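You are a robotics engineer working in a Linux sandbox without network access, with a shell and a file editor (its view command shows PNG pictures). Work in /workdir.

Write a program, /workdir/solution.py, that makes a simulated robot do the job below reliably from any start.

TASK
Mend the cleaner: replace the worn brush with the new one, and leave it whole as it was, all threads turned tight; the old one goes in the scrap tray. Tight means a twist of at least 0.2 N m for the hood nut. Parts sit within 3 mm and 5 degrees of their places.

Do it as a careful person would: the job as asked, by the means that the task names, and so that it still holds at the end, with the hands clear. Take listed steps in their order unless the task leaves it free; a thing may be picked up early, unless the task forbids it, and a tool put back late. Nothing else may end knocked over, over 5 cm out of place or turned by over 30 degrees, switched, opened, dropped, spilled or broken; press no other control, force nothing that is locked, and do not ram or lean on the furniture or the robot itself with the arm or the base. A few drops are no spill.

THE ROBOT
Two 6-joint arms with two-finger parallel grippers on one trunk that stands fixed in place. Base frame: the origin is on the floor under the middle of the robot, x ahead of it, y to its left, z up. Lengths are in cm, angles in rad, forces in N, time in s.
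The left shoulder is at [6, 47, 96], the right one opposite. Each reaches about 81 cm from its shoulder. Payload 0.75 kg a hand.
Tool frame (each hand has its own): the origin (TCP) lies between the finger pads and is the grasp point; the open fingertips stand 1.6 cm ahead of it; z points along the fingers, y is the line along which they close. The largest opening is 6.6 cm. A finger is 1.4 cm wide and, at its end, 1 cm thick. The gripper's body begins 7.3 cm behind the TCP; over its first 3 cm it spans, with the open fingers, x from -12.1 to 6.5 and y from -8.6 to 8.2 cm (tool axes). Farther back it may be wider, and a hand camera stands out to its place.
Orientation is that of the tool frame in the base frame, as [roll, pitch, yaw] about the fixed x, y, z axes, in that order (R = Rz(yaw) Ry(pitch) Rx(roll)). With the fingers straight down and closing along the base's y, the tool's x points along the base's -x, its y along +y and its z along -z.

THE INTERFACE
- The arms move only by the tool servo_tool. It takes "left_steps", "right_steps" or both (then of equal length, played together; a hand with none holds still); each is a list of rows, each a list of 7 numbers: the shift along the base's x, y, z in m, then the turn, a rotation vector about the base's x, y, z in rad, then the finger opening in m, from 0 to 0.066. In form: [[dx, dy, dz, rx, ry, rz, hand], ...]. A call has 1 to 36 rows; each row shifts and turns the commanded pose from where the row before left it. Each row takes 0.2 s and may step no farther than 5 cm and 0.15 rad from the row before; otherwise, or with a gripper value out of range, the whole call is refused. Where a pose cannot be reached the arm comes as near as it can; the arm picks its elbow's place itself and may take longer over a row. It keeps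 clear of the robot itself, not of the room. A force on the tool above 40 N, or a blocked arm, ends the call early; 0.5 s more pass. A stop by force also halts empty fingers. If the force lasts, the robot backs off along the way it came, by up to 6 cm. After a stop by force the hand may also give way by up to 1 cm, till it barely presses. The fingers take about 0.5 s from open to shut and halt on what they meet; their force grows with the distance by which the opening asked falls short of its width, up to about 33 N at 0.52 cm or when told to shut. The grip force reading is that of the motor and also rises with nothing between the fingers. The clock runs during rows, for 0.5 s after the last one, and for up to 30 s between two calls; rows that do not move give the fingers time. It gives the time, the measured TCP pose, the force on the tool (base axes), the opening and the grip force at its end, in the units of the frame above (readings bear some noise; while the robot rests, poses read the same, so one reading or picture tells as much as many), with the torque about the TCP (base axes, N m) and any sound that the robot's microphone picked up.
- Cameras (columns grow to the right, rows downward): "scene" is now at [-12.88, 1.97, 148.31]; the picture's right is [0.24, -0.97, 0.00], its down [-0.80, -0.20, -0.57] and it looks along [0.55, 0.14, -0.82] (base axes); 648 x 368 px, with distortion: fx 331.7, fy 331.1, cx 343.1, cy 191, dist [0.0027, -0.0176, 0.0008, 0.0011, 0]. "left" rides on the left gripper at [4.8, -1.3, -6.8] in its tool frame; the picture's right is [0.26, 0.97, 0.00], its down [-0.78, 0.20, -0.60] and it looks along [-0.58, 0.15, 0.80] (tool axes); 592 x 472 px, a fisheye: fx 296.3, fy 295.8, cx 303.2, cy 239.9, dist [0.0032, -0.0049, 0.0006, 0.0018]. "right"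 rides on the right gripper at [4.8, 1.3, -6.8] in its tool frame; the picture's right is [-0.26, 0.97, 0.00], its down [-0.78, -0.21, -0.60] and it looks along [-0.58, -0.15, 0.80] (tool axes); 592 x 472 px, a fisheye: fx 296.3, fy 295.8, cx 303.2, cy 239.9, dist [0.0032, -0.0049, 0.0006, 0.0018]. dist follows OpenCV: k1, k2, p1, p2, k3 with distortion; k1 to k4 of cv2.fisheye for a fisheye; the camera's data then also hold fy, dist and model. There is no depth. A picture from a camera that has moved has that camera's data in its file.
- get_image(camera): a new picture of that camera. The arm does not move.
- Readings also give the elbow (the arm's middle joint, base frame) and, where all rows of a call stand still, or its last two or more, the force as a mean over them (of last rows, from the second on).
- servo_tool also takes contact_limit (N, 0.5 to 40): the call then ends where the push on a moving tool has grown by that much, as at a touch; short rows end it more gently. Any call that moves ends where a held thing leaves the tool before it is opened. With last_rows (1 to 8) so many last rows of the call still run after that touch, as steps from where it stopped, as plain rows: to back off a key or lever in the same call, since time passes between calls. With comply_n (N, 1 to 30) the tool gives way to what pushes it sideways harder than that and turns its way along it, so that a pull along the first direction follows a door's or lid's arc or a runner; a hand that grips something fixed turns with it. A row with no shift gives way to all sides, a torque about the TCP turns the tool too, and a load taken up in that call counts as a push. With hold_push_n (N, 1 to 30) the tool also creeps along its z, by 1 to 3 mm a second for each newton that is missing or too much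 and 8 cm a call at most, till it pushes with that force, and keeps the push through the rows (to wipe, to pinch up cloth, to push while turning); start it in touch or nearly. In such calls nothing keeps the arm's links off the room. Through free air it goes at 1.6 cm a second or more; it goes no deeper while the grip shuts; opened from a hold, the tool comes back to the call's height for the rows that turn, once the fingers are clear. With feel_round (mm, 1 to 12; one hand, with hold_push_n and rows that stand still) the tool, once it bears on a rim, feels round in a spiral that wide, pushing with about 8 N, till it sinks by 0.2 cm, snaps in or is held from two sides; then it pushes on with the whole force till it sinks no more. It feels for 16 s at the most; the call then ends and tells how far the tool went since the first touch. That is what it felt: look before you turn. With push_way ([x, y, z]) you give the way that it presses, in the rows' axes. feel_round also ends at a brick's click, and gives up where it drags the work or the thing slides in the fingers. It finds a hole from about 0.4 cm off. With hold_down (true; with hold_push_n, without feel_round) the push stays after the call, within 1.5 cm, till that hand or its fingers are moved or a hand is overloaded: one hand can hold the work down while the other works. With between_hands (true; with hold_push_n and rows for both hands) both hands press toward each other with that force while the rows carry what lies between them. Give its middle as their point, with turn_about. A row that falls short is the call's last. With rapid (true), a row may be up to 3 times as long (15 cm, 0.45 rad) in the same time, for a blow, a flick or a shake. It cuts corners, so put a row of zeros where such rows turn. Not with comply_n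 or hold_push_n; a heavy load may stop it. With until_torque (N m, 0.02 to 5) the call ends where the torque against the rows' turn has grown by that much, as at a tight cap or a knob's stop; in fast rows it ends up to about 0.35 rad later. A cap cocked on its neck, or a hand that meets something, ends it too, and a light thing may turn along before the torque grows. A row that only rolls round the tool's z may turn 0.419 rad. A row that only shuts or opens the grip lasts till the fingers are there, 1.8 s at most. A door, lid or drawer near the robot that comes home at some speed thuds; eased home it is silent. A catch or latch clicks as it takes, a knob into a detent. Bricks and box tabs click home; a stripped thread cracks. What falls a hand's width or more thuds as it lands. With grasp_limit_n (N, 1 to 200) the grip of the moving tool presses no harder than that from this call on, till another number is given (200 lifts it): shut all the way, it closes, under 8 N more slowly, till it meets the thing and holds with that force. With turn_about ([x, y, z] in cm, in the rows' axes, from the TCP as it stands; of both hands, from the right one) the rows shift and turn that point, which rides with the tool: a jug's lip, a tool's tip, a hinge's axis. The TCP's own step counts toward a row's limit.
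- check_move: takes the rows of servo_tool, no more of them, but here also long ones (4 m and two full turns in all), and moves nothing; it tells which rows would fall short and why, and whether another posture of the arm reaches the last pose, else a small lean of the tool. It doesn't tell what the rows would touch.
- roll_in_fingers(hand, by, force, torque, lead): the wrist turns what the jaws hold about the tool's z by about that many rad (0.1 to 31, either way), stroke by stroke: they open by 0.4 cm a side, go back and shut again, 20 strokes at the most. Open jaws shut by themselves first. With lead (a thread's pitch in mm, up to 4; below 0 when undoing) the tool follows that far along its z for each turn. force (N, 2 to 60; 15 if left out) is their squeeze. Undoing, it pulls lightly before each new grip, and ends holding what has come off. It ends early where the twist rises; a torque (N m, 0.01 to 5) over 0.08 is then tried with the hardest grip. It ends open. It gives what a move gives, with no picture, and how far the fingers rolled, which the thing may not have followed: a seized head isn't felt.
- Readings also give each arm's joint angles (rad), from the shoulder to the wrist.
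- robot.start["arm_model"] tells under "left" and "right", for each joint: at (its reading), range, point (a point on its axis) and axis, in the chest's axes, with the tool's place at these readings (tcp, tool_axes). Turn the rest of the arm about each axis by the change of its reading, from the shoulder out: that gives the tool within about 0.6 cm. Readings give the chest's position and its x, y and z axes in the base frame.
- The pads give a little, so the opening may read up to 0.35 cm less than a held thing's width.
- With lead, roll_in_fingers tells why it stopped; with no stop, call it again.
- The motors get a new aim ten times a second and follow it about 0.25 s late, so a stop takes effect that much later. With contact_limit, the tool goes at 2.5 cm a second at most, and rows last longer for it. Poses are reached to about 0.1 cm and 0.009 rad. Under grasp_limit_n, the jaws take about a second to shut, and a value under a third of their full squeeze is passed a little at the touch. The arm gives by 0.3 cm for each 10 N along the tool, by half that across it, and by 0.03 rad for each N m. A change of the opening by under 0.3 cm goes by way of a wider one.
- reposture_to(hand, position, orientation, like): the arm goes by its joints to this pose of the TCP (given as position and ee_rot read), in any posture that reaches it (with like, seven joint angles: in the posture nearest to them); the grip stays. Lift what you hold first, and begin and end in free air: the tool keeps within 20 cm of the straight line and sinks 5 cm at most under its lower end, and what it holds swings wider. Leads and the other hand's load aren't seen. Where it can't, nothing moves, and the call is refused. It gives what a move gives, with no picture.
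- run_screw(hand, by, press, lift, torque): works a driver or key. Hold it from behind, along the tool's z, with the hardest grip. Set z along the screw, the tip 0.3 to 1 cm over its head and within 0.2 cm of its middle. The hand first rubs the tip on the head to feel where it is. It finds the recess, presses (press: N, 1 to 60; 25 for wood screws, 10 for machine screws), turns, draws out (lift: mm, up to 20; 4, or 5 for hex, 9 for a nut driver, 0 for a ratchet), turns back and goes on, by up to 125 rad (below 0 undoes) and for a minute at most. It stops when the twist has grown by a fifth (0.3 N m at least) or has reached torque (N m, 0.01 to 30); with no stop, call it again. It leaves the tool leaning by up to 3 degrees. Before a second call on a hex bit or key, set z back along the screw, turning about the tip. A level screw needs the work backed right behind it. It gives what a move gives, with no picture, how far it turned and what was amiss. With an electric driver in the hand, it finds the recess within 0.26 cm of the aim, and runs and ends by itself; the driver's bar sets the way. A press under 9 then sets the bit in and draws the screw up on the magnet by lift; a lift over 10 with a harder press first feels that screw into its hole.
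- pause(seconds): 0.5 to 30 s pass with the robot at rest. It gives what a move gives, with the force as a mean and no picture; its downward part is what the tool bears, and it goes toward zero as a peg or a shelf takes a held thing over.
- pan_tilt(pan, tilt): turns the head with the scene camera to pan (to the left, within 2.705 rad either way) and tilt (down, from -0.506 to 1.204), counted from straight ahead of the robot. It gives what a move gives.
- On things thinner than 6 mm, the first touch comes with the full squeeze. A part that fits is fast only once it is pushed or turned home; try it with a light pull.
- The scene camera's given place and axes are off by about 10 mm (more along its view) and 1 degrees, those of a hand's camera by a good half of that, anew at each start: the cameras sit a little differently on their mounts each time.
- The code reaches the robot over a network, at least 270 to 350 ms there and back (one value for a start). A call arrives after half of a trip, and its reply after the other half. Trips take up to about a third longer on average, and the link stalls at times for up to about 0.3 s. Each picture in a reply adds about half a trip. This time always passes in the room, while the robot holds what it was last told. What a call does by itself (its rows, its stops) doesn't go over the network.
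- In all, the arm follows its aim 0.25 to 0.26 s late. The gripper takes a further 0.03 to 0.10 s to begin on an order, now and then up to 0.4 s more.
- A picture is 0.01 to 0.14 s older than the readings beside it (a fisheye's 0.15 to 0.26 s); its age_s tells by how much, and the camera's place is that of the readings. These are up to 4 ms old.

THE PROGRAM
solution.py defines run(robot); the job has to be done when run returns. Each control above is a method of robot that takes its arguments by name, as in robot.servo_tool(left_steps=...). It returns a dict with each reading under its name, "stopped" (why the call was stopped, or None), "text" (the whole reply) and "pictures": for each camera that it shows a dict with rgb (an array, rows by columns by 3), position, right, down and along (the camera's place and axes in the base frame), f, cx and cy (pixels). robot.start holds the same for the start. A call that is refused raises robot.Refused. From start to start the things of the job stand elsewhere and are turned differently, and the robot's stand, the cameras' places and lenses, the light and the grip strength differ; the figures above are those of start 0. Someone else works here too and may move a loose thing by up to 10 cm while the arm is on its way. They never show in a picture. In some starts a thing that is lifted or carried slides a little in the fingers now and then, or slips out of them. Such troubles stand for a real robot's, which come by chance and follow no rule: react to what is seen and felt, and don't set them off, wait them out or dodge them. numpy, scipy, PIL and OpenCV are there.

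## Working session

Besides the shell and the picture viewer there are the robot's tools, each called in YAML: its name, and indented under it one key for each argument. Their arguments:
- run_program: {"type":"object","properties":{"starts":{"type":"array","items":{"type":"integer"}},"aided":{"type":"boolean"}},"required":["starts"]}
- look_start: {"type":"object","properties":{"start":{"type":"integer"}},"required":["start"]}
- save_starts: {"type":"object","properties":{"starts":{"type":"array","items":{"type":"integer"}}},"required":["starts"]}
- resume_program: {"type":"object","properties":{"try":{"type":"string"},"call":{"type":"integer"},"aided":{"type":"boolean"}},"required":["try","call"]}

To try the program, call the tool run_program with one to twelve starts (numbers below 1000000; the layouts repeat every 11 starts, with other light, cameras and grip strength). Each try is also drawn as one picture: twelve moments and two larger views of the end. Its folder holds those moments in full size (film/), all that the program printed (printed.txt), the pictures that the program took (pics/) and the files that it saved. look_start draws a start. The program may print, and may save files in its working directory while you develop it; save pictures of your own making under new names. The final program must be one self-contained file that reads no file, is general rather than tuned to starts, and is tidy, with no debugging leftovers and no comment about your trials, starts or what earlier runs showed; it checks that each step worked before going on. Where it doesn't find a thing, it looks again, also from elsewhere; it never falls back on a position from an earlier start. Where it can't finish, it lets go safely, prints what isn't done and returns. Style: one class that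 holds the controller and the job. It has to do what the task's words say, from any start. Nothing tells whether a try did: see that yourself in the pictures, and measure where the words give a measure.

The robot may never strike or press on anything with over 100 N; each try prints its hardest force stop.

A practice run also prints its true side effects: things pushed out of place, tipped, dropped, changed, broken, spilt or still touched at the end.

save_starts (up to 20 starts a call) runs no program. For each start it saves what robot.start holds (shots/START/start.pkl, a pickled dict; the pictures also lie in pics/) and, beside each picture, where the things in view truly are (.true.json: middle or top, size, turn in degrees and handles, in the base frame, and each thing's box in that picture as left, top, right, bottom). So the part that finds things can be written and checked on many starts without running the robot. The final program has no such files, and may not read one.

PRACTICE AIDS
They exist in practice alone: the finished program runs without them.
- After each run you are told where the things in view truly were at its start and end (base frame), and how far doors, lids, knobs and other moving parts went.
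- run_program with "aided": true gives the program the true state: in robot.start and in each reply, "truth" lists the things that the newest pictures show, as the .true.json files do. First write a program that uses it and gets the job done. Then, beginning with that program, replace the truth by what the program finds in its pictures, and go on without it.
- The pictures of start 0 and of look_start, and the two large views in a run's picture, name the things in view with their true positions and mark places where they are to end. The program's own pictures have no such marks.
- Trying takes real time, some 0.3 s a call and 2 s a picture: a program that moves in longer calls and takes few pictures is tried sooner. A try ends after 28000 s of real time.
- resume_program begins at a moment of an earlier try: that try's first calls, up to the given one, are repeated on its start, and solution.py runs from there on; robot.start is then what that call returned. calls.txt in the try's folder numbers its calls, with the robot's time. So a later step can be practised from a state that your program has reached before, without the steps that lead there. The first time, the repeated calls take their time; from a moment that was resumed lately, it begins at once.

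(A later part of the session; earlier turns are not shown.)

```bash
cd /workdir; sed -n 420,850p dev/mender.py
```

```text
        self.things.append(thing)
        return thing

    def note(self, thing, place, pose):
        """Notes where a thing is. The pose of one in the hand is in tool axes."""
        thing.place, thing.pose, thing.prior, thing.spread = place, pose, pose, PLAY.get(place)
        if place == "hand" or thing is self.held:
            self.held, thing.fallen = thing if place == "hand" else None, place is None

    # ---- Kinematics

    @property
    def joints(self):
        return np.array(self.reading["left_joint angles"])[JOINTS]

    @property
    def hand(self):
        return self.kinematics(self.joints)[0]

    def forward(self, joints):
        """The tool's pose in the base frame as the motors have it, with each joint's axis and pivot."""
        chain, axes, pivots = np.eye(4), [], []
        for axis, pivot, angle in zip(self.axes, self.pivots, joints - self.zero):
            axes.append(chain[:3, :3] @ axis)
            pivots.append(apply(chain, pivot))
            link = frame(turn=axis * angle)
            link[:3, 3] = pivot - link[:3, :3] @ pivot
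            chain = chain @ link
        return chain @ self.tool, np.array(axes), np.array(pivots)

    def kinematics(self, joints, point=(0, 0, 0)):
        """The tool's true pose in the cleaner's axes, and the Jacobian of a point on it."""
        pose, axes, pivots = self.forward(joints + self.offsets)
        pose = self.stand @ pose @ self.flange
        axes = axes @ self.stand[:3, :3].T
        return pose, np.c_[np.cross(axes, apply(pose, point) - apply(self.stand, pivots)), axes].T

    def solve(self, goal, joints):
        """Joint angles for a pose, with elbow and wrist bent the usual way, or None where the arm can't take it."""
        for _ in range(50):
            pose, jacobian = self.kinematics(joints)
            error = between(pose, goal)
            if norm(error) < 1e-4:
                return joints if np.all((self.limits.T - joints) * [[-1], [1]] > 0.05) else None
            step = np.linalg.solve(jacobian, error)
            joints = joints + step / max(1, np.abs(step[:5]).max() / 0.2)
            joints[2] = max(joints[2], 0.1)
            if joints[4] < 0:
                joints[3:] += np.pi, -2 * joints[4], np.pi
            joints[3:] = (joints[3:] + np.pi) % (2 * np.pi) - np.pi
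        return None

    def within_reach(self, pose):
        """The pose, leaned towards the shoulder as far as the reach needs, about the grip or the held part's holes."""
        pivot = apply(self.held.pose, holes_of(self.held).mean(0)) if self.held else UP * (FINGERTIP - 0.4)
        centre = apply(pose, pivot)
        wrist, shoulder = apply(pose, -WRIST_TO_TCP * UP) - centre, apply(self.stand, self.pivots[1]) - centre
        least = (wrist @ wrist + shoulder @ shoulder - WRIST_REACH ** 2) / (2 * norm(wrist) * norm(shoulder))
        angle, widest = np.arccos(np.clip([unit(wrist) @ unit(shoulder), least], -1, 1))
        if angle <= widest:
            return pose
        return frame(centre, unit(np.cross(wrist, shoulder)) * (angle - widest)) @ frame(-centre) @ pose

    # ---- Motion

    def loads(self, joints):
        """The share of its full sag that each joint shows: the shoulder's grows as the arm stretches."""
        return np.array([1, norm((self.forward(joints)[2][4] - self.pivots[1])[:2]) / WRIST_REACH, 1, 1, 1, 1])

    def aim_for(self, joints):
        """The pose to command so that the arm, but for friction, rests at these joint angles."""
        drift, sag, _ = self.drive
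        return moved(self.forward(joints - sag * self.loads(joints))[0], -drift)

    def send(self, commands, **options):
        """Plays joint commands, one a row. Tells whether they ran to the end."""
        for first in range(0, len(commands), 36):
            batch = commands[first:first + 36]
            aims = [self.aim, *map(self.aim_for, batch)]
            rows = [[*(step[:3] / 100).tolist(), *step[3:].tolist(), self.opening / 100]
                    for step in map(between, aims, aims[1:])]
            self.reading = self.robot.servo_tool(left_steps=rows, **options)
            self.command, self.aim = batch[-1], aims[-1]
            if self.reading["stopped"]:
                self.command, self.aim = self.joints, self.aim_for(self.joints)
                self.drive_doubt[:6, :6] += spread(0.2, 0.2, 0.6, 0.015, 0.015, 0.01)
                return False
        return True

    def follow(self, path, free=True):
        """Leads each joint along a path by as much as its friction holds it back, then lets it rest there."""
        path = np.array([self.joints, *path])
        steps = np.diff(path, axis=0)
        ways = np.sign(steps) * (np.abs(steps).sum(0) > 0.25 * FRICTION)
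        led = list(path[1:] + ways * self.drive[2])
        self.send([path[0] + ways[0] * self.drive[2], *led, led[-1], led[-1], path[-1]])
        stopped = self.reading["stopped"]
        if stopped:
            self.send([self.joints] * 2)
        if self.held and not self.is_holding():
            raise RuntimeError(f"the {self.held.kind} left the fingers")
        if stopped:
            raise RuntimeError(stopped)
        landed = self.reading["left_force"][2] > BEARING
        if free and norm(between(self.hand, self.kinematics(path[-1])[0])[:3]) > (1.0 if landed else 2.5):
            self.send(path[::-1])
            raise RuntimeError("the arm fell short of its place")
        if free:
            self.learn_drive(path[-1], ways[-1], np.abs(path[-1] - path[0]))

    def learn_drive(self, goal, ways, travel):
        """Corrects the estimates of drift, sag and friction by where a move in free air ended (a Kalman filter)."""
        pose, axes, pivots = self.forward(goal)
        jacobian = np.c_[np.cross(axes, pose[:3, 3] - pivots), axes].T
        effects = np.c_[np.eye(6), jacobian * self.loads(goal), -jacobian * ways]
        self.drive_doubt += spread(*[0.015 + 0.1 * travel[:3].max()] * 3, *[0.0004] * 3,
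                                   *(0.003 * travel[:5]), 0, *(0.01 * FRICTION))
        noise = spread(*[0.045] * 3, *[0.002] * 3) + jacobian @ spread(*(0.4 * FRICTION)) @ jacobian.T
        gain = self.drive_doubt @ effects.T @ inv(effects @ self.drive_doubt @ effects.T + noise)
        self.drive += (gain @ between(pose, self.forward(self.joints)[0])).reshape(3, 6)
        self.drive[2] = np.clip(self.drive[2], 0.5 * FRICTION, 1.6 * FRICTION)
        self.drive_doubt -= gain @ effects @ self.drive_doubt

    def joints_for(self, pose, seed=None):
        joints = self.solve(self.within_reach(pose), self.joints if seed is None else seed)
        if joints is None:
            raise RuntimeError("a pose is out of the arm's reach")
        return joints

    @staticmethod
    def eased(rows):
        """Shares of a way, one a row, that start and end gently and step by 1 / rows at most."""
        count = int(np.ceil(rows)) + 2
        speeds = np.minimum(np.minimum(np.arange(1, count + 1), np.arange(count, 0, -1)), 3)
        return np.cumsum(speeds) / speeds.sum()

    def glide(self, goal, pace=1.5, free=True):
        """Moves along a straight line, by pace cm a row at most."""
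        start = self.hand
        twist = between(start, goal)
        path = [self.joints]
        for share in self.eased(max(norm(twist[:3]) / pace, norm(twist[3:]) / 0.08)):
            path.append(self.joints_for(moved(start, twist * share), path[-1]))
        self.follow(path[1:], free)

    def settle(self, goal, aside=0.12, height=0.12):
        """Glides to a pose until the hand is within the given errors (cm) of it."""
        for attempt in range(9):
            error = between(self.hand, self.within_reach(goal))
            slack = 1 + max(0, attempt - 3) / 5
            if norm(error[:2]) < aside * slack and abs(error[2]) < height * slack and norm(error[3:]) < 0.02 * slack:
                return
            self.glide(goal)
        raise RuntimeError("the hand didn't get to its place")

    def swing(self, goal):
        """Moves to a pose by the joints, which keeps the wrist's roll within its range."""
        start, end, path = self.joints, self.joints_for(goal), []
        roll = end[5] - start[5]
        if abs(roll) > 1:
            path = [np.r_[start[:5], start[5] + roll * share] for share in self.eased(abs(roll) / 0.4)]
            start = path[-1]
        change = np.abs(end - start)
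        rows = max(norm(goal[:3, 3] - self.hand[:3, 3]) / 3, norm(change[[0, 3, 5]], 1) / 0.12, change.max() / 0.1)
        self.follow(path + [start + (end - start) * share for share in self.eased(rows)])

    def at_safe_height(self, pose):
        """The pose, raised until the fingers and their load pass over the cleaner, even if the hand swings upright."""
        points = np.array([FINGERTIP * UP, *(apply(self.held.pose, corners_of(self.held)) if self.held else [])])
        hanging = apply(pose, -WRIST_TO_TCP * UP)[2] - WRIST_TO_TCP - points[:, 2].max()
        return frame(UP * max(0, CLEANER_TOP + 2 - min(hanging, *apply(pose, points)[:, 2]))) @ pose

    def rise(self):
        raised = self.at_safe_height(self.hand)
        if raised[2, 3] > self.hand[2, 3] + 0.5:
            self.glide(raised, free=False)

    def travel(self, goal):
        """Goes up, across and down to a pose."""
        self.rise()
        raised = self.at_safe_height(goal)
        self.swing(raised)
        if raised[2, 3] > goal[2, 3]:
            self.glide(goal, pace=2.5)

    def set_fingers(self, opening, force=FIRM_GRIP):
        self.opening = min(opening, OPEN)
        self.reading = self.robot.servo_tool(left_steps=[[0.0] * 6 + [self.opening / 100]], grasp_limit_n=force)

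    def open_for(self, thing):
        if self.opening != min(thing.width + CLEARANCE, OPEN):
            self.set_fingers(thing.width + CLEARANCE)

    def is_holding(self, thing=None):
        """Whether the fingers are shut on something as wide as a thing."""
        return self.opening == 0 and -0.5 < self.reading["left_finger_gap"] - (thing or self.held).width < WIDTH_ERROR

    def roll(self, angle, step=0.4, **options):
        """Rolls the wrist to an angle. Tells whether it got there."""
        start = self.command
        rows = int(np.ceil(abs(angle - start[5]) / step))
        return self.send([np.r_[start[:5], roll] for roll in np.linspace(start[5], angle, rows + 1)], **options)

    def stand_by(self, side):
        """Takes an arm out of the way, fingers down. This also makes its commanded pose known."""
        self.reading = self.robot.reposture_to(hand=side, position=list(STANDBY[side]), orientation=[np.pi, 0.0, np.pi],
                                               like=self.robot.start[f"{side}_joint angles"])
        if side == "left":
            self.command, self.aim = self.joints, frame(STANDBY[side]) @ DOWN

    # ---- Seeing

    @staticmethod
    def given_pose(picture):
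        return from_axes([picture["right"], picture["down"], picture["along"]], picture["position"])

    def take_picture(self, camera="left"):
        picture = dict(self.robot.get_image(camera=camera)["pictures"][camera])
        picture["tone"], picture["cast"] = np.sqrt(picture["rgb"].astype(np.float32) / 255 + 0.01), self.casts[camera]
        picture["pose"] = self.hand @ self.mount if camera == "left" else self.head @ self.given_pose(picture)
        return picture

    @staticmethod
    def fingers(shapes, opening):
        return [solid((np.array(shape) + [0, opening / 2, 0]) * [1, side, 1]) for shape in shapes for side in (-1, 1)]

    def hand_in(self, picture):
        return picture["pose"] @ inv(self.mount) if picture and picture["model"] == "fisheye" else self.hand

    def world_pose(self, thing, picture=None):
        return self.hand_in(picture) @ thing.pose if thing is self.held else thing.pose

    def screens(self, picture):
        """Every piece that may hide another in a picture: its owner, the piece, its pose and a margin."""
        found = [(thing, piece, self.world_pose(thing, picture), -0.03)
                 for thing in self.things if thing.place for piece in thing.pieces]
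        if picture["model"] == "fisheye":
            fingers = self.fingers(FINGER_SHADE, self.reading["left_finger_gap"])
            return found + [(None, piece, self.hand_in(picture), 0.1) for piece in fingers]
        return found + [(None, piece, self.hand, 0.5) for piece in HAND + self.fingers(FINGER_BULK, self.opening)]

    def colours(self, picture, *ignore):
        """Each pixel's colour, and how red, gold, grey or like the bench it is; NaN where a known thing is in front."""
        logs = log_colours(picture) - picture["cast"]
        hidden = ~in_picture(picture, np.moveaxis(np.indices(logs.shape[:2])[::-1], 0, -1), margin=2)
        known = np.zeros(hidden.shape, np.uint8)
        for owner, piece, pose, _ in self.screens(picture):
            corners = apply(inv(picture["pose"]) @ pose, piece["corners"])
            if owner is None or (not any(owner is thing for thing in ignore) and corners[:, 2].min() > 0):
                pixels = project(picture, np.linspace(corners[:, None], corners, 5).reshape(-1, 3))
                cv2.fillConvexPoly(known, cv2.convexHull(pixels.round().astype(np.int32)), 1)
        logs[hidden | (known > 0)] = np.nan
        red = np.clip((logs[..., 0] - logs[..., 1] - 0.45) / 0.2, 0, 1)
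        gold = np.clip((logs[..., 1] - logs[..., 2] - 0.35) / 0.2, 0, 1) * (1 - red)
        around = self.seen_at(picture, logs, BENCH[np.all(np.abs(BENCH) < (24, 16, 1), 1)])
        around = np.vstack([around[np.isfinite(around[:, 0])], np.log([100, 130, 150])])
        warmth = around[:, 0] - around[:, 2]
        bench = np.median(around[warmth <= np.quantile(warmth, 0.2) + 0.1], 0).astype(np.float32)
        shades = np.float32([[1, -0.5, 0], [0, 1, -1], [-1, -0.5, 0]])
        warmer, greener, darker = np.moveaxis((logs - bench) @ shades, -1, 0)
        green = np.clip((greener - 0.12) / 0.1, 0, 1)
        other = np.clip(np.max([(warmer - 0.08) / 0.14, green, (darker - 0.7) / 0.3], 0), 0, 1)
        grey = other * (1 - red) * (1 - gold) * (1 - green)
        return {"any": logs, "red": red, "gold": gold, "grey": grey, "bench": 1 - other}

    @staticmethod
    def seen_at(picture, image, points):
        pixels = project(picture, apply(inv(picture["pose"]), points))
        values = sample(image, pixels.reshape(len(points), -1, 2), (np.nan,) * 3)
        return values.reshape(pixels.shape[:-1] + image.shape[2:])

    def search(self, picture, image, thing, centres, attitudes):
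        """A few poses at which a thing's outline parts its colour in image from the rest, the best first.

        In an image of full colours, any step across the outline counts.
        """
        corners, depth, found = corners_of(thing), 0.35 if picture["model"] == "fisheye" else 0.55, []
        if image.ndim == 2:
            nearby = cv2.dilate(np.nan_to_num(image), np.ones((15, 15)))
            step = np.ptp(corners, 0)[:2].min() / 3
            probes = grid(apply(attitudes[0], corners.mean(0)), (step, step, 0), step)
            centres = centres[np.any(self.seen_at(picture, nearby, centres[:, None] + probes) > 0.5, 1)]
        cells = np.unique(np.round(centres / (3 if thing.round else 6)), axis=0, return_inverse=True)[1].ravel()
        for cell, attitude in product(np.unique(cells), attitudes):
            spots = centres[cells == cell]
            eye = apply(inv(frame(spots.mean(0)) @ attitude), picture["pose"][:3, 3])
            points, steps = silhouette(thing, eye, depth)
            points, steps = spots[:, None] + apply(attitude, points), steps @ attitude[:3, :3].T
            inner, outer = self.seen_at(picture, image, points - steps), self.seen_at(picture, image, points + steps)
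            contrast = inner - outer if image.ndim == 2 else np.minimum(norm(inner - outer, axis=-1) / 0.3, 1)
            level = attitude[:3, np.argmin(np.abs(attitude[2, :2]))]
            weights = (steps @ np.c_[level, np.cross(level, UP)]) ** 2
            weights /= weights.sum(0) + 1e-9
            scores = np.mean(np.nan_to_num(contrast) @ weights / np.maximum(np.isfinite(contrast) @ weights, 0.6), 1)
            if scores.max() > 0.35:
                found.append((scores.max(), frame(spots[scores >= scores.max() - 0.01].mean(0)) @ attitude))
        poses = []
        for _, pose in sorted(found, key=lambda hit: -hit[0]):
            if len(poses) < 4 and all(norm(pose[:3, 3] - other[:3, 3]) > 2 for other in poses):
                poses.append(pose)
        return poses

    def fit(self, picture, camera_spread, things, first_reach, prior=None):
        """Fits the camera's pose and those of the things to their edges, sought within first_reach pixels.

        Returns the camera's spread and the match: the share of the edges found, for the direction in which it is least.
        """
        priors = [picture["pose"] if prior is None else prior] + [thing.prior for thing in things]
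        firmness = block_diag(*map(inv, [camera_spread] + [thing.spread for thing in things]))
        for reach in [*np.geomspace(first_reach, 2, 3 + int(first_reach / 3)).round(), 2]:
            poses = [picture["pose"]] + [thing.pose for thing in things]
            normal, pull = firmness.copy(), firmness @ np.concatenate([*map(between, poses, priors)])
            screens, eye = self.screens(picture), picture["pose"][:3, 3]
            shown, found = 2.0 * np.eye(2), np.eye(2)
            for index, thing in enumerate(things, 1):
                pose = self.world_pose(thing, picture)
                points, tangents, outward = self.visible_edges(picture, thing, pose, screens)
                if not len(points):
                    continue
                view = inv(picture["pose"]) @ pose
                offset, weight, scale = match_edges(
                    picture, apply(view, points), tangents @ view[:3, :3].T, outward @ view[:3, :3].T, reach)
                push = outward @ thing.pose[:3, :3].T
                hits = push[(weight > 0.25) & (np.abs(offset) < 1.3), :2]
                shown, found = shown + push[:, :2].T @ push[:, :2], found + hits.T @ hits
                rows = np.zeros((len(points), len(pull)))
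                rows[:, 6 * index:6 * index + 6] = np.c_[push, np.cross(points @ thing.pose[:3, :3].T, push)]
                if thing is not self.held:
                    rows[:, :6] = -np.c_[push, np.cross(apply(pose, points) - eye, push)]
                rows *= scale[:, None]
                weight = weight / (1 + (offset / max(0.6, reach / 3)) ** 2) / max(1.0, reach / 3) ** 2
                normal += rows.T @ (rows * weight[:, None])
                pull += rows.T @ (weight * offset)
            covariance = inv(normal)
            twists = (covariance @ pull).reshape(-1, 6)
            picture["pose"] = moved(picture["pose"], twists[0])
            for thing, twist in zip(things, twists[1:]):
                thing.pose = moved(thing.pose, twist)
        return covariance[:6, :6], eigh(found, shown)[0][0]

    def fit_cleaner(self, picture, camera_spread, first_reach, prior=None, shifts=((0, 0, 0),)):
        """Fits the camera to the cleaner and the parts on it, from the best of some shifted starts."""
        marks = [thing for thing in self.things if thing.place in ("fixed", "cleaner")]
        start, fits = picture["pose"], []
        for shift in shifts:
            picture["pose"] = frame(shift) @ start
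            for thing in marks:
                thing.pose = thing.prior
            after, match = self.fit(picture, camera_spread, marks, first_reach, prior)
            fits.append((match, after, picture["pose"], [thing.pose for thing in marks]))
            if match > CLOSE_MATCH:
                break
        picture["match"], after, picture["pose"], poses = max(fits, key=lambda fit: fit[0])
        for thing, pose in zip(marks, poses):
            thing.pose = pose
        return after

    @staticmethod
    def visible_edges(picture, thing, pose, screens):
        """Points, tangents and outward directions, in a thing's axes, of those of its edges that a picture shows."""
        eye = picture["pose"][:3, 3]
        parts = [outline(piece, apply(inv(pose), eye)) for piece in thing.pieces]
        points, tangents, outward, seen, _ = map(np.concatenate, zip(*parts))
        owners = np.repeat([id(piece) for piece in thing.pieces], [len(part[0]) for part in parts])
        world = apply(pose, points)
        seen &= in_picture(picture, project(picture, apply(inv(picture["pose"]), world)))
        if thing.kind in ("base", "hood") and not on_side(thing, pose):
            seen &= points[:, 2] > 0.6
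        for owner, piece, place, margin in screens:
            check = seen & ((owner is not thing) | (owners != id(piece)))
            if owner and owner is not thing and owner.place == "hand":
                margin = HELD_MARGIN
            seen[check] = ~screened(piece, apply(inv(place), eye), apply(inv(place), world[check]), margin)
        return points[seen], tangents[seen], outward[seen]

    def calibrate_camera(self):
        """Finds how the camera sits on the hand from the outlines of the fingers at several openings."""
        views, fits = [], []
        for opening in (5.0, 3.5, 2.0, OPEN):
            self.set_fingers(opening)
            edges = []
            for side, (index, (start, end, outward, count)) in product((-1, 1), enumerate(FINGER_EDGES)):
                if side > 0 or index == 2 or opening > (6.0, 3.4)[index]:
                    points = np.linspace(start, end, count) + [0, opening / 2, 0]
                    edges.append(np.c_[points, np.tile([*unit(points[1] - points[0]), *outward], (count, 1))]
                                 * np.tile([1, side, 1], 3))
            views.append((self.take_picture(), *np.split(np.vstack(edges), 3, axis=1)))
        for shift in sorted(grid(0, (2, 2, 2), 1), key=norm):
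            fits.append(self.fit_mount(views, frame(shift) @ self.mount))
            if fits[-1][0] > CLOSE_MATCH:
                break
        match, mount = max(fits, key=lambda fit: fit[0])
        if match < GOOD_MATCH:
            raise RuntimeError("the fingers weren't made out in the hand's camera")
        self.mount = mount

    def fit_mount(self, views, mount):
        """Fits the camera's pose on the hand to the fingers' edges. Returns the share of them found, and the pose."""
        prior = inv(spread(0.8, 0.8, 0.8, 0.02, 0.02, 0.02))
        for reach in (35, 25, 15, 8, 5, 3, 2, 2):
            normal, pull, found = prior.copy(), prior @ between(mount, self.mount), []
            for picture, points, tangents, outward in views:
                rays, turn = points - mount[:3, 3], mount[:3, :3]
                across = unit(np.cross(tangents, rays))
                across *= np.sign(np.sum(across * outward, 1))[:, None]
                offset, weight, scale = match_edges(picture, rays @ turn, tangents @ turn, across @ turn, reach, True)
                found.append((weight > 0.25) & (np.abs(offset) < 1))
                rows = -np.c_[across, np.cross(rays, across)] * scale[:, None]
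                weight = weight / (1 + (offset / max(0.5, reach / 3)) ** 2) / max(0.7, reach / 3) ** 2
                normal += rows.T @ (rows * weight[:, None])
                pull += rows.T @ (weight * offset)
            mount = moved(mount, np.linalg.solve(normal, pull))
        return np.concatenate(found).mean(), mount

    def look(self, reach=7, picture=None):
        """Measures the cleaner and the held part in a new picture, and corrects the arm's model by it.

        The model is a Kalman filter over the joints' offsets, the robot's stand and the hand's seat on the wrist.
        """
        picture = picture or self.take_picture()
        self.doubt[:6, :6] += spread(*(0.0005 + 0.004 * np.abs(self.joints - self.last_seen_from)))
        self.last_seen_from = self.joints
        hand, jacobian = self.kinematics(self.joints, self.mount[:3, 3])
        expected, axes = hand @ self.mount, hand[:3, :3].T
        effects = np.c_[jacobian, np.eye(6)[:, :3], np.r_[np.cross(UP, expected[:3, 3]), UP],
                        np.c_[axes, 0 * axes].T, np.c_[np.cross(axes, expected[:3, 3] - hand[:3, 3]), axes].T]
        before = effects @ self.doubt @ effects.T + spread(*[0.03] * 3, *[0.0012] * 3)
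        after = self.fit_cleaner(picture, before, reach, expected)
        if picture["match"] < FAIR_MATCH:
            picture["pose"] = expected
            after = self.fit_cleaner(picture, before, 2 * reach)
```

```bash
cd /workdir; sed -n 850,1270p dev/mender.py
```

```text
            after = self.fit_cleaner(picture, before, 2 * reach)
        if picture["match"] < FAIR_MATCH:
            picture["pose"] = expected
        else:
            gain = self.doubt @ effects.T @ inv(before)
            change = gain @ between(expected, picture["pose"])
            self.doubt -= gain @ (before - after) @ gain.T
            self.offsets += change[:6]
            self.stand = upright(*change[6:10]) @ self.stand
            self.flange = self.flange @ frame(change[10:13], change[13:])
        if self.held:
            self.measure_held(picture)
        return picture

    def measure_held(self, picture):
        """Fits the held part's pose in the fingers, also where it has slid."""
        thing, start, fits = self.held, self.held.pose, []
        for along, deeper in product((0, -0.5, 0.5), (0, 0.4, 0.8)):
            thing.pose = frame((along, 0, deeper)) @ start
            fits.append((self.fit(picture, PLAY["fixed"], [thing], 10)[1], thing.pose))
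            if fits[-1][0] > GOOD_MATCH:
                break
        thing.match, pose = max(fits, key=lambda fit: fit[0])
        thing.pose = pose if thing.match > FAIR_MATCH else start

    # ---- Finding

    def find_cleaner(self):
        """Finds the cleaner from the head, then closely from the hand. Failing that, tries from other places."""
        pan, tilt = self.robot.start["head pan, tilt"]
        for turn in (0.0, 0.15, -0.15, 0.5, -0.5, 0.9, -0.9):
            if turn:
                self.stand_by("left")
                self.robot.pan_tilt(pan=pan + turn, tilt=tilt)
            if self.sight_cleaner_from_head() and self.sight_cleaner_from_hand(np.clip(4 * turn, -1, 1)):
                return
        raise RuntimeError("the cleaner wasn't found")

    def shifts_to_try(self, picture, nearer, along):
        """Shifts of the camera that the guard's colour leaves in doubt: towards the guard, and along it."""
        ray = unit(self.guard.home[:3, 3] - picture["pose"][:3, 3])
        return [depth * ray + (x, 0, 0) for depth, x in product(nearer, along)]

    def sight_cleaner_from_head(self):
        """Tries the largest red patches for the guard, and sets the cleaner's axes by the one whose edges fit."""
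        self.reset_model(np.eye(4))
        picture = self.take_picture("scene")
        given = picture["pose"]
        red = self.colours(picture, *self.things)["red"]
        _, _, stats, middles = cv2.connectedComponentsWithStats((red > 0.5).astype(np.uint8))
        for u, v in middles[1:][np.argsort(-stats[1:, cv2.CC_STAT_AREA])[:4]]:
            picture["pose"] = given
            ray = np.array([(u - picture["cx"]) / picture["f"], (v - picture["cy"]) / picture["fy"], 1])
            centres = apply(given, np.arange(60, 130, 3)[:, None] * ray)[:, None] + grid(-0.4 * UP, (0.8, 0.8, 0), 0.4)
            poses = self.search(picture, red, self.guard, centres.reshape(-1, 3),
                                [upright(yaw=yaw) for yaw in np.arange(0, np.pi, 0.1)])
            if not poses:
                continue
            pose = poses[0] @ upright(yaw=np.pi if apply(inv(poses[0]), self.pivots[1])[1] < 0 else 0)
            picture["pose"] = self.guard.home @ inv(pose) @ given
            self.fit_cleaner(picture, spread(20, 20, 20, 1e-4, 1e-4, 0.2), 6,
                             shifts=self.shifts_to_try(picture, (0, 8, -8, 16), (0, -1.5, 1.5)))
            if picture["match"] > GOOD_MATCH:
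                self.reset_model(picture["pose"] @ inv(given))
                self.map_bench(picture)
                return True
        return False

    def sight_cleaner_from_hand(self, turn):
        """Corrects the cleaner's axes by the guard, then calibrates the arm's model on several views of the cleaner."""
        self.swing(upright(-5, 3, CLEANER_TOP + 10, turn) @ DOWN)
        picture = self.take_picture()
        centres = grid(self.guard.home[:3, 3], (7, 7, 0), 0.5)[:, None] + grid(0, (0, 0, 6), 1)
        poses = self.search(picture, self.colours(picture, *self.things)["red"], self.guard, centres.reshape(-1, 3),
                            [upright(yaw=yaw) for yaw in np.linspace(-0.24, 0.24, 9)])
        if not poses:
            return False
        picture["pose"] = self.guard.home @ inv(poses[0]) @ picture["pose"]
        shifts = self.shifts_to_try(picture, (1.5, 0, 3, -1.5), sorted(np.linspace(-3, 3, 11), key=abs))
        self.fit_cleaner(picture, spread(3, 3, 3, 0.06, 0.06, 0.06), 14, shifts=shifts)
        if picture["match"] < GOOD_MATCH:
            return False
        seen = picture["pose"] @ inv(self.mount)
        self.stand = frame(seen[:3, 3] - self.hand[:3, 3]) @ self.stand
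        shifts = self.kinematics(self.joints)[1][:3]
        self.doubt[:6, :6] = inv(inv(self.doubt[:6, :6]) + shifts.T @ shifts / TIP_ERROR ** 2)
        self.look(picture=picture)
        for x, y, z, yaw in ((-3, -1, 6, 1.2), (3, -1, 5, 2.2), (-3, 4, 4, -0.8)):
            self.swing(upright(x, y, CLEANER_TOP + z, yaw) @ DOWN)
            picture = self.look(reach=10)
            if picture["match"] < GOOD_MATCH:
                self.glide(frame(UP * 5) @ self.hand)
                return False
        return True

    def scene_view(self):
        """A picture from the head with the arm out of the way. The head's pose is fitted to the cleaner anew."""
        self.travel(ASIDE)
        picture = self.take_picture("scene")
        self.fit_cleaner(picture, spread(1.2, 1.2, 1.2, 0.015, 0.015, 0.015), 3, self.stand @ self.given_pose(picture))
        if picture["match"] > FAIR_MATCH:
            self.head = picture["pose"] @ inv(self.given_pose(picture))
        picture["pose"] = self.head @ self.given_pose(picture)
        return picture

    def map_bench(self, picture):
        """Notes where a picture from the head shows the bench bare. Returns where it shows something unknown."""
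        bare = self.seen_at(picture, self.colours(picture)["bench"], BENCH)
        self.free = np.where(np.isnan(bare), self.free, bare > 0.5)
        return np.isfinite(bare) & ~self.free

    def is_foreign(self, points):
        """Which points lie where the bench ends or where something stands that has no part in the job."""
        return self.foreign[KDTree(BENCH).query(points)[1]]

    def try_at(self, thing, place, pose, picture):
        """Supposes a thing at a pose, fits it to a picture from there and tells the match.

        A fit that sinks into the bench is drawn back towards the camera; one in another thing or on few edges fails.
        """
        self.note(thing, place, pose)
        ray = picture["pose"][:3, 3] - pose[:3, 3]
        reach = np.clip(0.6 * picture["f"] / norm(ray), 3, 14 if place == "astray" else 7)
        match = self.fit(picture, PLAY["fixed"], [thing], reach)[1]
        if place == "astray":
            depth = max(0, -0.15 - apply(thing.pose, corners_of(thing))[:, 2].min())
            thing.pose = frame(ray * depth / max(ray[2], 1)) @ thing.pose
        solids = [placed(other.pieces[0], other.pose) for other in self.things if other is self.base
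                  or (other.round and thing.round and other is not thing and other.place not in (None, "hand"))]
        if least_gap([placed(piece, thing.pose) for piece in thing.pieces], solids) < -0.7:
            return 0.0
        if thing.kind == "nut" and thing.fallen and match > FAIR_MATCH and self.wrong_way_up(thing, picture):
            return 0.0
        shown = len(self.visible_edges(picture, thing, thing.pose, self.screens(picture))[0])
        return match if shown > 15 else min(match, 0.5)

    def wrong_way_up(self, nut, picture):
        """Whether a picture from close by belies a nut's pose: its brass collar shows only if it lies on its head."""
        if picture["model"] != "fisheye" or abs(nut.pose[2, 2]) < 0.7:
            return False
        on_head = nut.pose[2, 2] < 0
        ring = apply(nut.pose, rim(0.5, 0 if on_head else 1.4, 0, 1, 12)[:, :3])
        gold = self.seen_at(picture, self.colours(picture, *self.things)["gold"], ring)
        return (np.nanmean([0, *gold]) > 0.4) != on_head

    def guesses(self, thing, picture, far):
        """Places and poses at which a picture may show a loose thing, the plainest first."""
        place, known = thing.place, thing.pose
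        colour = self.colours(picture, thing)[thing.colour]
        if place in LOOSE:
            yield place, known
            for pose in self.search(picture, colour, thing, grid(known[:3, 3], (2.4, 2.4, 0), 0.3),
                                    fanned(thing, frame(-known[:3, 3]) @ known, 0.4))[:1]:
                yield place, pose
        if not far:
            return
        bench, base = grid(0, (32, 24, 0), 0.4), corners_of(self.base).max(0)
        bench = bench[np.any(np.abs(bench[:, :2]) > base[:2] + [-1.5, 0.8], 1) & ~self.is_foreign(bench)]
        hits = self.search(picture, colour, thing, bench, fanned(thing, upright(yaw=yaw_of(known)), QUARTER))
        for pose in hits[:None if thing.fallen else 2]:
            yield "bench", pose
        if not thing.fallen:
            return
        regions = [(colour, hit, (2.4, 2.4, 0)) for hit in hits]
        if picture["model"] == "fisheye":
            yield "astray", thing.home
            under = [other for other in self.things if other.place in ("fixed", "cleaner") and not other.round]
            colours = self.colours(picture, thing, *under)["any"]
            regions += [(colours, frame(thing.seat * UP), (8, 4, 0))] if thing.round else [
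                (colours, frame(height * UP), (3, 4, 0)) for height in (thing.seat, thing.entry)]
        for (image, middle, reach), tilt in product(regions, thing.tilts):
            if middle[2, 3] > 3 and on_side(thing, resting(thing, tilt)):
                continue
            turn, count = (QUARTER, 3) if thing.round else (0.3, 1)
            attitudes = fanned(thing, upright(yaw=yaw_of(middle)) @ resting(thing, tilt), turn)
            for pose in self.search(picture, image, thing, grid(middle[:3, 3], reach, 0.3), attitudes)[:count]:
                yield "astray", pose

    def spot(self, thing, picture, far=True, favour=0.2):
        """Seeks a loose thing in a picture, with some favour for where it was last. Tells whether it is seen."""
        place, known, fits = thing.place, thing.pose, []
        for guess in self.guesses(thing, picture, far):
            match = self.try_at(thing, *guess, picture)
            nearby = place in LOOSE and norm(between(known, thing.pose) * [1, 1, 1, 3, 3, 0]) < 2
            if match > (FAIR_MATCH if nearby else GOOD_MATCH):
                fits.append((match + nearby * favour, match, thing.place, thing.pose))
            if match > (CLOSE_MATCH if thing.fallen else SURE_MATCH):
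                break
        _, thing.match, *found = max(fits, key=lambda fit: fit[0], default=(0, 0, place, known))
        self.note(thing, *found)
        return bool(fits)

    def find(self, thing):
        """Makes sure of a loose thing's place from right over it. Where it isn't there, looks from elsewhere."""
        if thing.place and self.sight(thing):
            return
        for lookout in ["here", "head", *LOOKOUTS]:
            if lookout in LOOKOUTS:
                thing.fallen = True
                self.travel(self.rolled(upright(*lookout[:2], CLEANER_TOP + 8) @ DOWN, lookout[2]))
            picture = self.scene_view() if lookout == "head" else self.look()
            for other in self.things:
                if other.place in LOOSE and other is not thing:
                    self.spot(other, picture, far=False)
            if self.spot(thing, picture) and self.sight(thing):
                return
        raise RuntimeError(f"the {thing.kind} wasn't found")

    def sight(self, thing):
        """Goes over a loose thing and looks at it, until it is seen where it was thought to be."""
        for _ in range(3):
            before = thing.pose
            self.travel(self.at_safe_height(frame(top_of(thing) + 7 * UP) @ DOWN))
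            seen = self.spot(thing, self.look(), favour=0.03 if thing.fallen else 0.2)
            if not seen or (thing.fallen and thing.match < GOOD_MATCH):
                break
            if norm(between(before, thing.pose)[:3]) < 2:
                return True
        self.note(thing, None, thing.pose)
        return False

    def tell_top(self, hood):
        """Sets the pose of the hood on its side the right way round: seen from aside, only its top shows a hole."""
        turned = frame(HOOD_HEIGHT * UP, (np.pi, 0, 0))
        if hood.pose[:3, 2] @ (-1, 1, 0) < 0:
            self.note(hood, hood.place, hood.pose @ turned)
        way = hood.pose[:3, 2]
        self.travel(self.at_safe_height(upright(*top_of(hood) + 9 * way, np.arctan2(-way[1], -way[0])) @ DOWN))
        picture = self.look()
        self.confirm(hood, picture)
        spots = apply(hood.pose, [(x, 0, HOOD_HEIGHT) for x in (0, -STUD_X / 2, STUD_X / 2)])
        middle, *beside = self.seen_at(picture, log_colours(picture), spots).mean(1)
        if middle > min(beside) - 0.25:
            self.note(hood, hood.place, hood.pose @ turned)

    # ---- Planning

    def obstacles(self, ignore=None):
        """The pieces of all things but one, where they stand."""
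        return [placed(piece, thing.pose) for thing in self.things for piece in thing.pieces
                if thing.place not in (None, "hand") and thing is not ignore]

    def room(self, hand, opening, obstacles):
        """The least distance from the hand to some pieces and to the robot's trunk; 0 where it touches the bench."""
        own = [placed(piece, hand) for piece in HAND + self.fingers(FINGER_BULK, opening)]
        if min(piece["corners"][:, 2].min() for piece in own) < 0.3:
            return 0.0
        return least_gap(own, [*obstacles, placed(TRUNK, self.stand)])

    def can_take(self, pose):
        """Whether the arm reaches from a little under a pose up to the safe height, with its wrist well bent."""
        goals = (frame(-1.2 * UP) @ pose, self.at_safe_height(pose))
        postures = (self.solve(self.within_reach(goal), self.joints) for goal in goals)
        return all(joints is not None and joints[4] > LEAST_BEND and np.all(np.abs(joints[3::2]) < ROLL_LIMITS)
                   for joints in postures)

    def plainest(self, poses, openings, ignore, axis=UP, skew=0.25, lean=MAX_LEAN):
        """Of some poses of the hand, the one most along an axis that is in reach and clear of all things but one.

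        It leans no more than lean, and the reach may add up to skew. None if there is no such pose.
        """
        options, cramped, obstacles = [], [], self.obstacles(ignore)
        for pose, opening in zip(poses, np.broadcast_to(openings, len(poses))):
            reached = self.within_reach(pose)
            forced, slant = np.arccos(np.clip([reached[:3, 2], -axis] @ pose[:3, 2], -1, 1))
            if forced < skew and -pose[2, 2] > np.cos(lean):
                options.append((5 * forced + slant + 0.05 * norm(between(DOWN, pose)[3:]), pose, reached, opening))
        for _, pose, reached, opening in sorted(options, key=lambda option: option[0]):
            room = self.room(reached, opening, obstacles)
            if room > 0.1 and self.can_take(pose):
                if room > 0.55:
                    return pose
                cramped.append((room, pose))
        return max(cramped, key=lambda option: option[0], default=(0, None))[1]

    @staticmethod
    def grip_pose(thing, yaw=0.0, lean=0.0):
        """The hand's pose in a thing's axes when it holds it."""
        height, depth, _ = hold_of(thing, lean)
        aside = 0.05 if thing.kind == "nut" and abs(lean) < 0.2 else 0.35
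        return upright(z=height, yaw=yaw) @ DOWN @ frame(turn=(0, lean, 0)) @ frame((-aside, 0, depth - FINGERTIP))

    @staticmethod
    def turns(thing):
        """The turns about its z that leave a thing's shape as it is."""
        return np.arange(24) * np.pi / 12 if thing.round else (0, np.pi)

    def choose_grip(self, thing, pose):
        """The hand's pose in the axes of a thing at a pose, or None. Takes a tipped part so that it can be set up.

        The hood is taken however askew if it hangs on its studs; close to something, higher up and tipped away from it.
        """
        steps = round(10 * thing.grips[-1][0])
        choices = list(product(self.turns(thing), np.arange(-steps, steps + 1) / 10))
        grips = [pose @ grip_axes(thing, pose) @ self.grip_pose(thing, yaw, lean) for yaw, lean in choices]
        if thing is not self.hood:
            openings = [hold_of(thing, lean)[2] + CLEARANCE for _, lean in choices]
            hand = self.plainest(grips, openings, thing, pose[:3, 2])
        elif on_side(thing, pose):
            hand = self.plainest([grip for grip in grips if grip[:3, 1] @ pose[:3, 2] < 0], OPEN, thing)
        elif pose[2, 3] > thing.seat + 1:
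            hand = self.plainest([pose @ self.grip_pose(thing, yaw) for yaw in (0, np.pi)], OPEN, thing, skew=MAX_LEAN)
        elif (hand := self.plainest(grips, OPEN, thing, pose[:3, 2])) is None:
            hand = self.plainest([grip @ frame(-0.8 * UP, (roll, 0, 0)) for grip in grips for roll in (0, -0.15, 0.15)],
                                 OPEN, thing, pose[:3, 2])
        return None if hand is None else inv(pose) @ hand

    def choose_turn(self, places, tilts=((0, 0),), support=None):
        """A pose for the held part at one of some places, turned as suits the hand, and as upright as the grip allows.

        A part that has to lie is laid with its top towards the arm, from where it can be taken to be set up.
        """
        thing = self.held
        skew, lean = (0.1, RIGHTING_LEAN) if thing.width == HOOD_HEIGHT else (MAX_LEAN, MAX_LEAN)
        for tilt, spots in zip(tilts, tee(places, len(tilts))):
            for place in spots:
                poses = [place @ upright(yaw=yaw) @ resting(thing, tilt) for yaw in self.turns(thing)]
                hands = [self.hand_for(pose) for pose in poses if abs(pose[2, 2]) > 0.5 or pose[1, 2] > 0.3]
                hand = self.plainest(hands, thing.width + CLEARANCE, support, skew=skew, lean=lean)
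                if hand is not None:
                    return hand @ thing.pose
        raise RuntimeError(f"the hand has no room to put the {thing.kind} down")

    def parking_places(self, thing, wanted=None):
        """Bare places, well off a wanted thing, where the hand can put a part down and take it up again.

        Roomy ones come first, near the cleaner and back from the bench's edge; those kept for other parts come last.
        """
        def cost(spot):
            (x, y, _), yaw, (penalty, *_) = spot
            return penalty + np.hypot(x, y - 9) - 6 * yaw + 3 * max(0, 2 - y) + 3 * max(0, y + 6 - edge)

        def boxes(pieces, extra=0.0):
            return [(piece["corners"].min(0)[:2] - extra, piece["corners"].max(0)[:2] + extra) for piece in pieces]

        size, covered, edge = corners_of(thing).max(0)[:2], BENCH[~self.free, :2], BENCH[self.free, 1].max(initial=0)
        standing = self.obstacles(thing)
        planned = [placed(other.pieces[0], other.parking) for other in self.things
                   if other.parking is not None and other is not thing]
        apart = boxes([placed(wanted.pieces[0], wanted.pose)] if wanted and wanted.place else [], 4.0)
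        taken = {False: np.array(apart + boxes(standing)), True: np.array(apart + boxes(standing + planned))}
        for centre, yaw, (_, margin, gap, lean, polite) in sorted(
                product(BENCH[self.free], (0,) if thing.round else (0, -QUARTER), PARKING_GRADES), key=cost):
            half, (low, high) = (size[::-1] if yaw else size) + margin, taken[polite].swapaxes(0, 1)
            if (np.all((low < centre[:2] + half) & (high > centre[:2] - half), 1).any()
                    or np.all(np.abs(covered - centre[:2]) < np.maximum(half, half - margin + 2), 1).sum() > 2):
                continue
            pose = upright(*centre, yaw)
            hand = self.within_reach(pose @ self.grip_pose(thing))
            obstacles = standing + planned if polite else standing
            if -hand[2, 2] > np.cos(lean) and self.room(hand, thing.width + CLEARANCE, obstacles) > gap:
                yield pose

    def drag_shifts(self, thing):
        """Shifts over the bare bench that take a loose thing to where, lying level, it can be gripped; short first.

        The hood would tip over unless it is pushed along its length.
        """
        obstacles, level, opening = self.obstacles(thing), levelled(thing), thing.width + CLEARANCE
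        turns = (0, 6) if thing is self.hood else (3, -3, 2, 4, -2, -4, 0, 6, 1, 5, -1, -5)
        for distance, turn in product(range(2, 17, 2), turns):
            way = upright(yaw=yaw_of(level) + turn * np.pi / 6)[:3, 0]
            path = [placed(thing.pieces[0], frame(step * way) @ thing.pose) for step in range(1, distance + 2)]
            if least_gap(path, obstacles) > -0.2 and not self.is_foreign(path[-1]["corners"]).any():
                end = frame(distance * way) @ level
                grip = self.choose_grip(thing, end)
                if grip is not None and self.room(self.within_reach(end @ grip), opening, obstacles) > 0.55:
                    yield distance * way

    def plan_drag(self, thing):
        """The fingers' opening, the pose from which they set to a thing, and their shifts: to press and to draw.

        They reach behind it or, where there is no room, press on its top. None if they can do neither.
        """
        def touches(point, way):
            return [upright(*point, np.arctan2(way[1], way[0]) + yaw) @ DOWN @ frame(turn=(0, lean, 0))
                    @ frame((-0.4, 0, -FINGERTIP)) for yaw, lean in product((0, np.pi), (0, -0.3, 0.3, -0.6, 0.6))]

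        if thing.place not in LOOSE or thing.pose[2, 3] > 3:
            return None
        top, level, shifts = top_of(thing), levelled(thing), list(islice(self.drag_shifts(thing), 8))
        corners, sides = apply(thing.pose, corners_of(thing)) - top, np.r_[level[:3, :2].T, -level[:3, :2].T]
        for shift, gap in product(shifts, (1.5, 2.3, 3.1)):
            way = unit(shift) if thing.round else sides[np.argmax(sides @ shift)]
            opening = 0.4 * np.ptp(corners @ np.cross(UP, way))
            behind = np.r_[top[:2], 0.2] + ((corners @ way).min() - gap) * way
            touch = self.plainest(touches(behind, way), opening, None, skew=MAX_LEAN)
            if touch is not None:
                end = self.within_reach(frame(gap * way + shift) @ touch)
                if self.room(end, opening, self.obstacles(thing)) > 0.1:
                    return opening, touch, (gap - 0.8) * way, shift + 0.7 * unit(shift)
        opening, height = 0.4 * np.ptp(corners_of(thing)[:, 0]), apply(level, corners_of(thing))[:, 2].max()
        touch = self.plainest(touches(top, level[:3, 1]), opening, thing, skew=MAX_LEAN)
        if not shifts or touch is None or height > 3.1:
            return None
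        return opening, touch, UP * (height - top[2] - 1.3), shifts[0] + 0.7 * unit(shifts[0])

    def can_grip(self, thing):
        return self.choose_grip(thing, thing.pose) is not None

    def can_drag(self, thing):
        return self.plan_drag(thing) is not None

    # ---- Handling

    def hand_for(self, pose):
        return pose @ inv(self.held.pose)

    def close_on(self, thing, force):
        """Shuts the fingers on a thing and tells how it sits between them.

        If the hood leans too much to sit flat between them, its top is drawn over its foot for the next try.
        """
        for _ in range(2):
            self.set_fingers(0, force)
            if self.is_holding(thing):
                break
        else:
            if self.reading["left_finger_gap"] < 1:
                self.note(thing, None, thing.pose)
                thing.fallen = True
```

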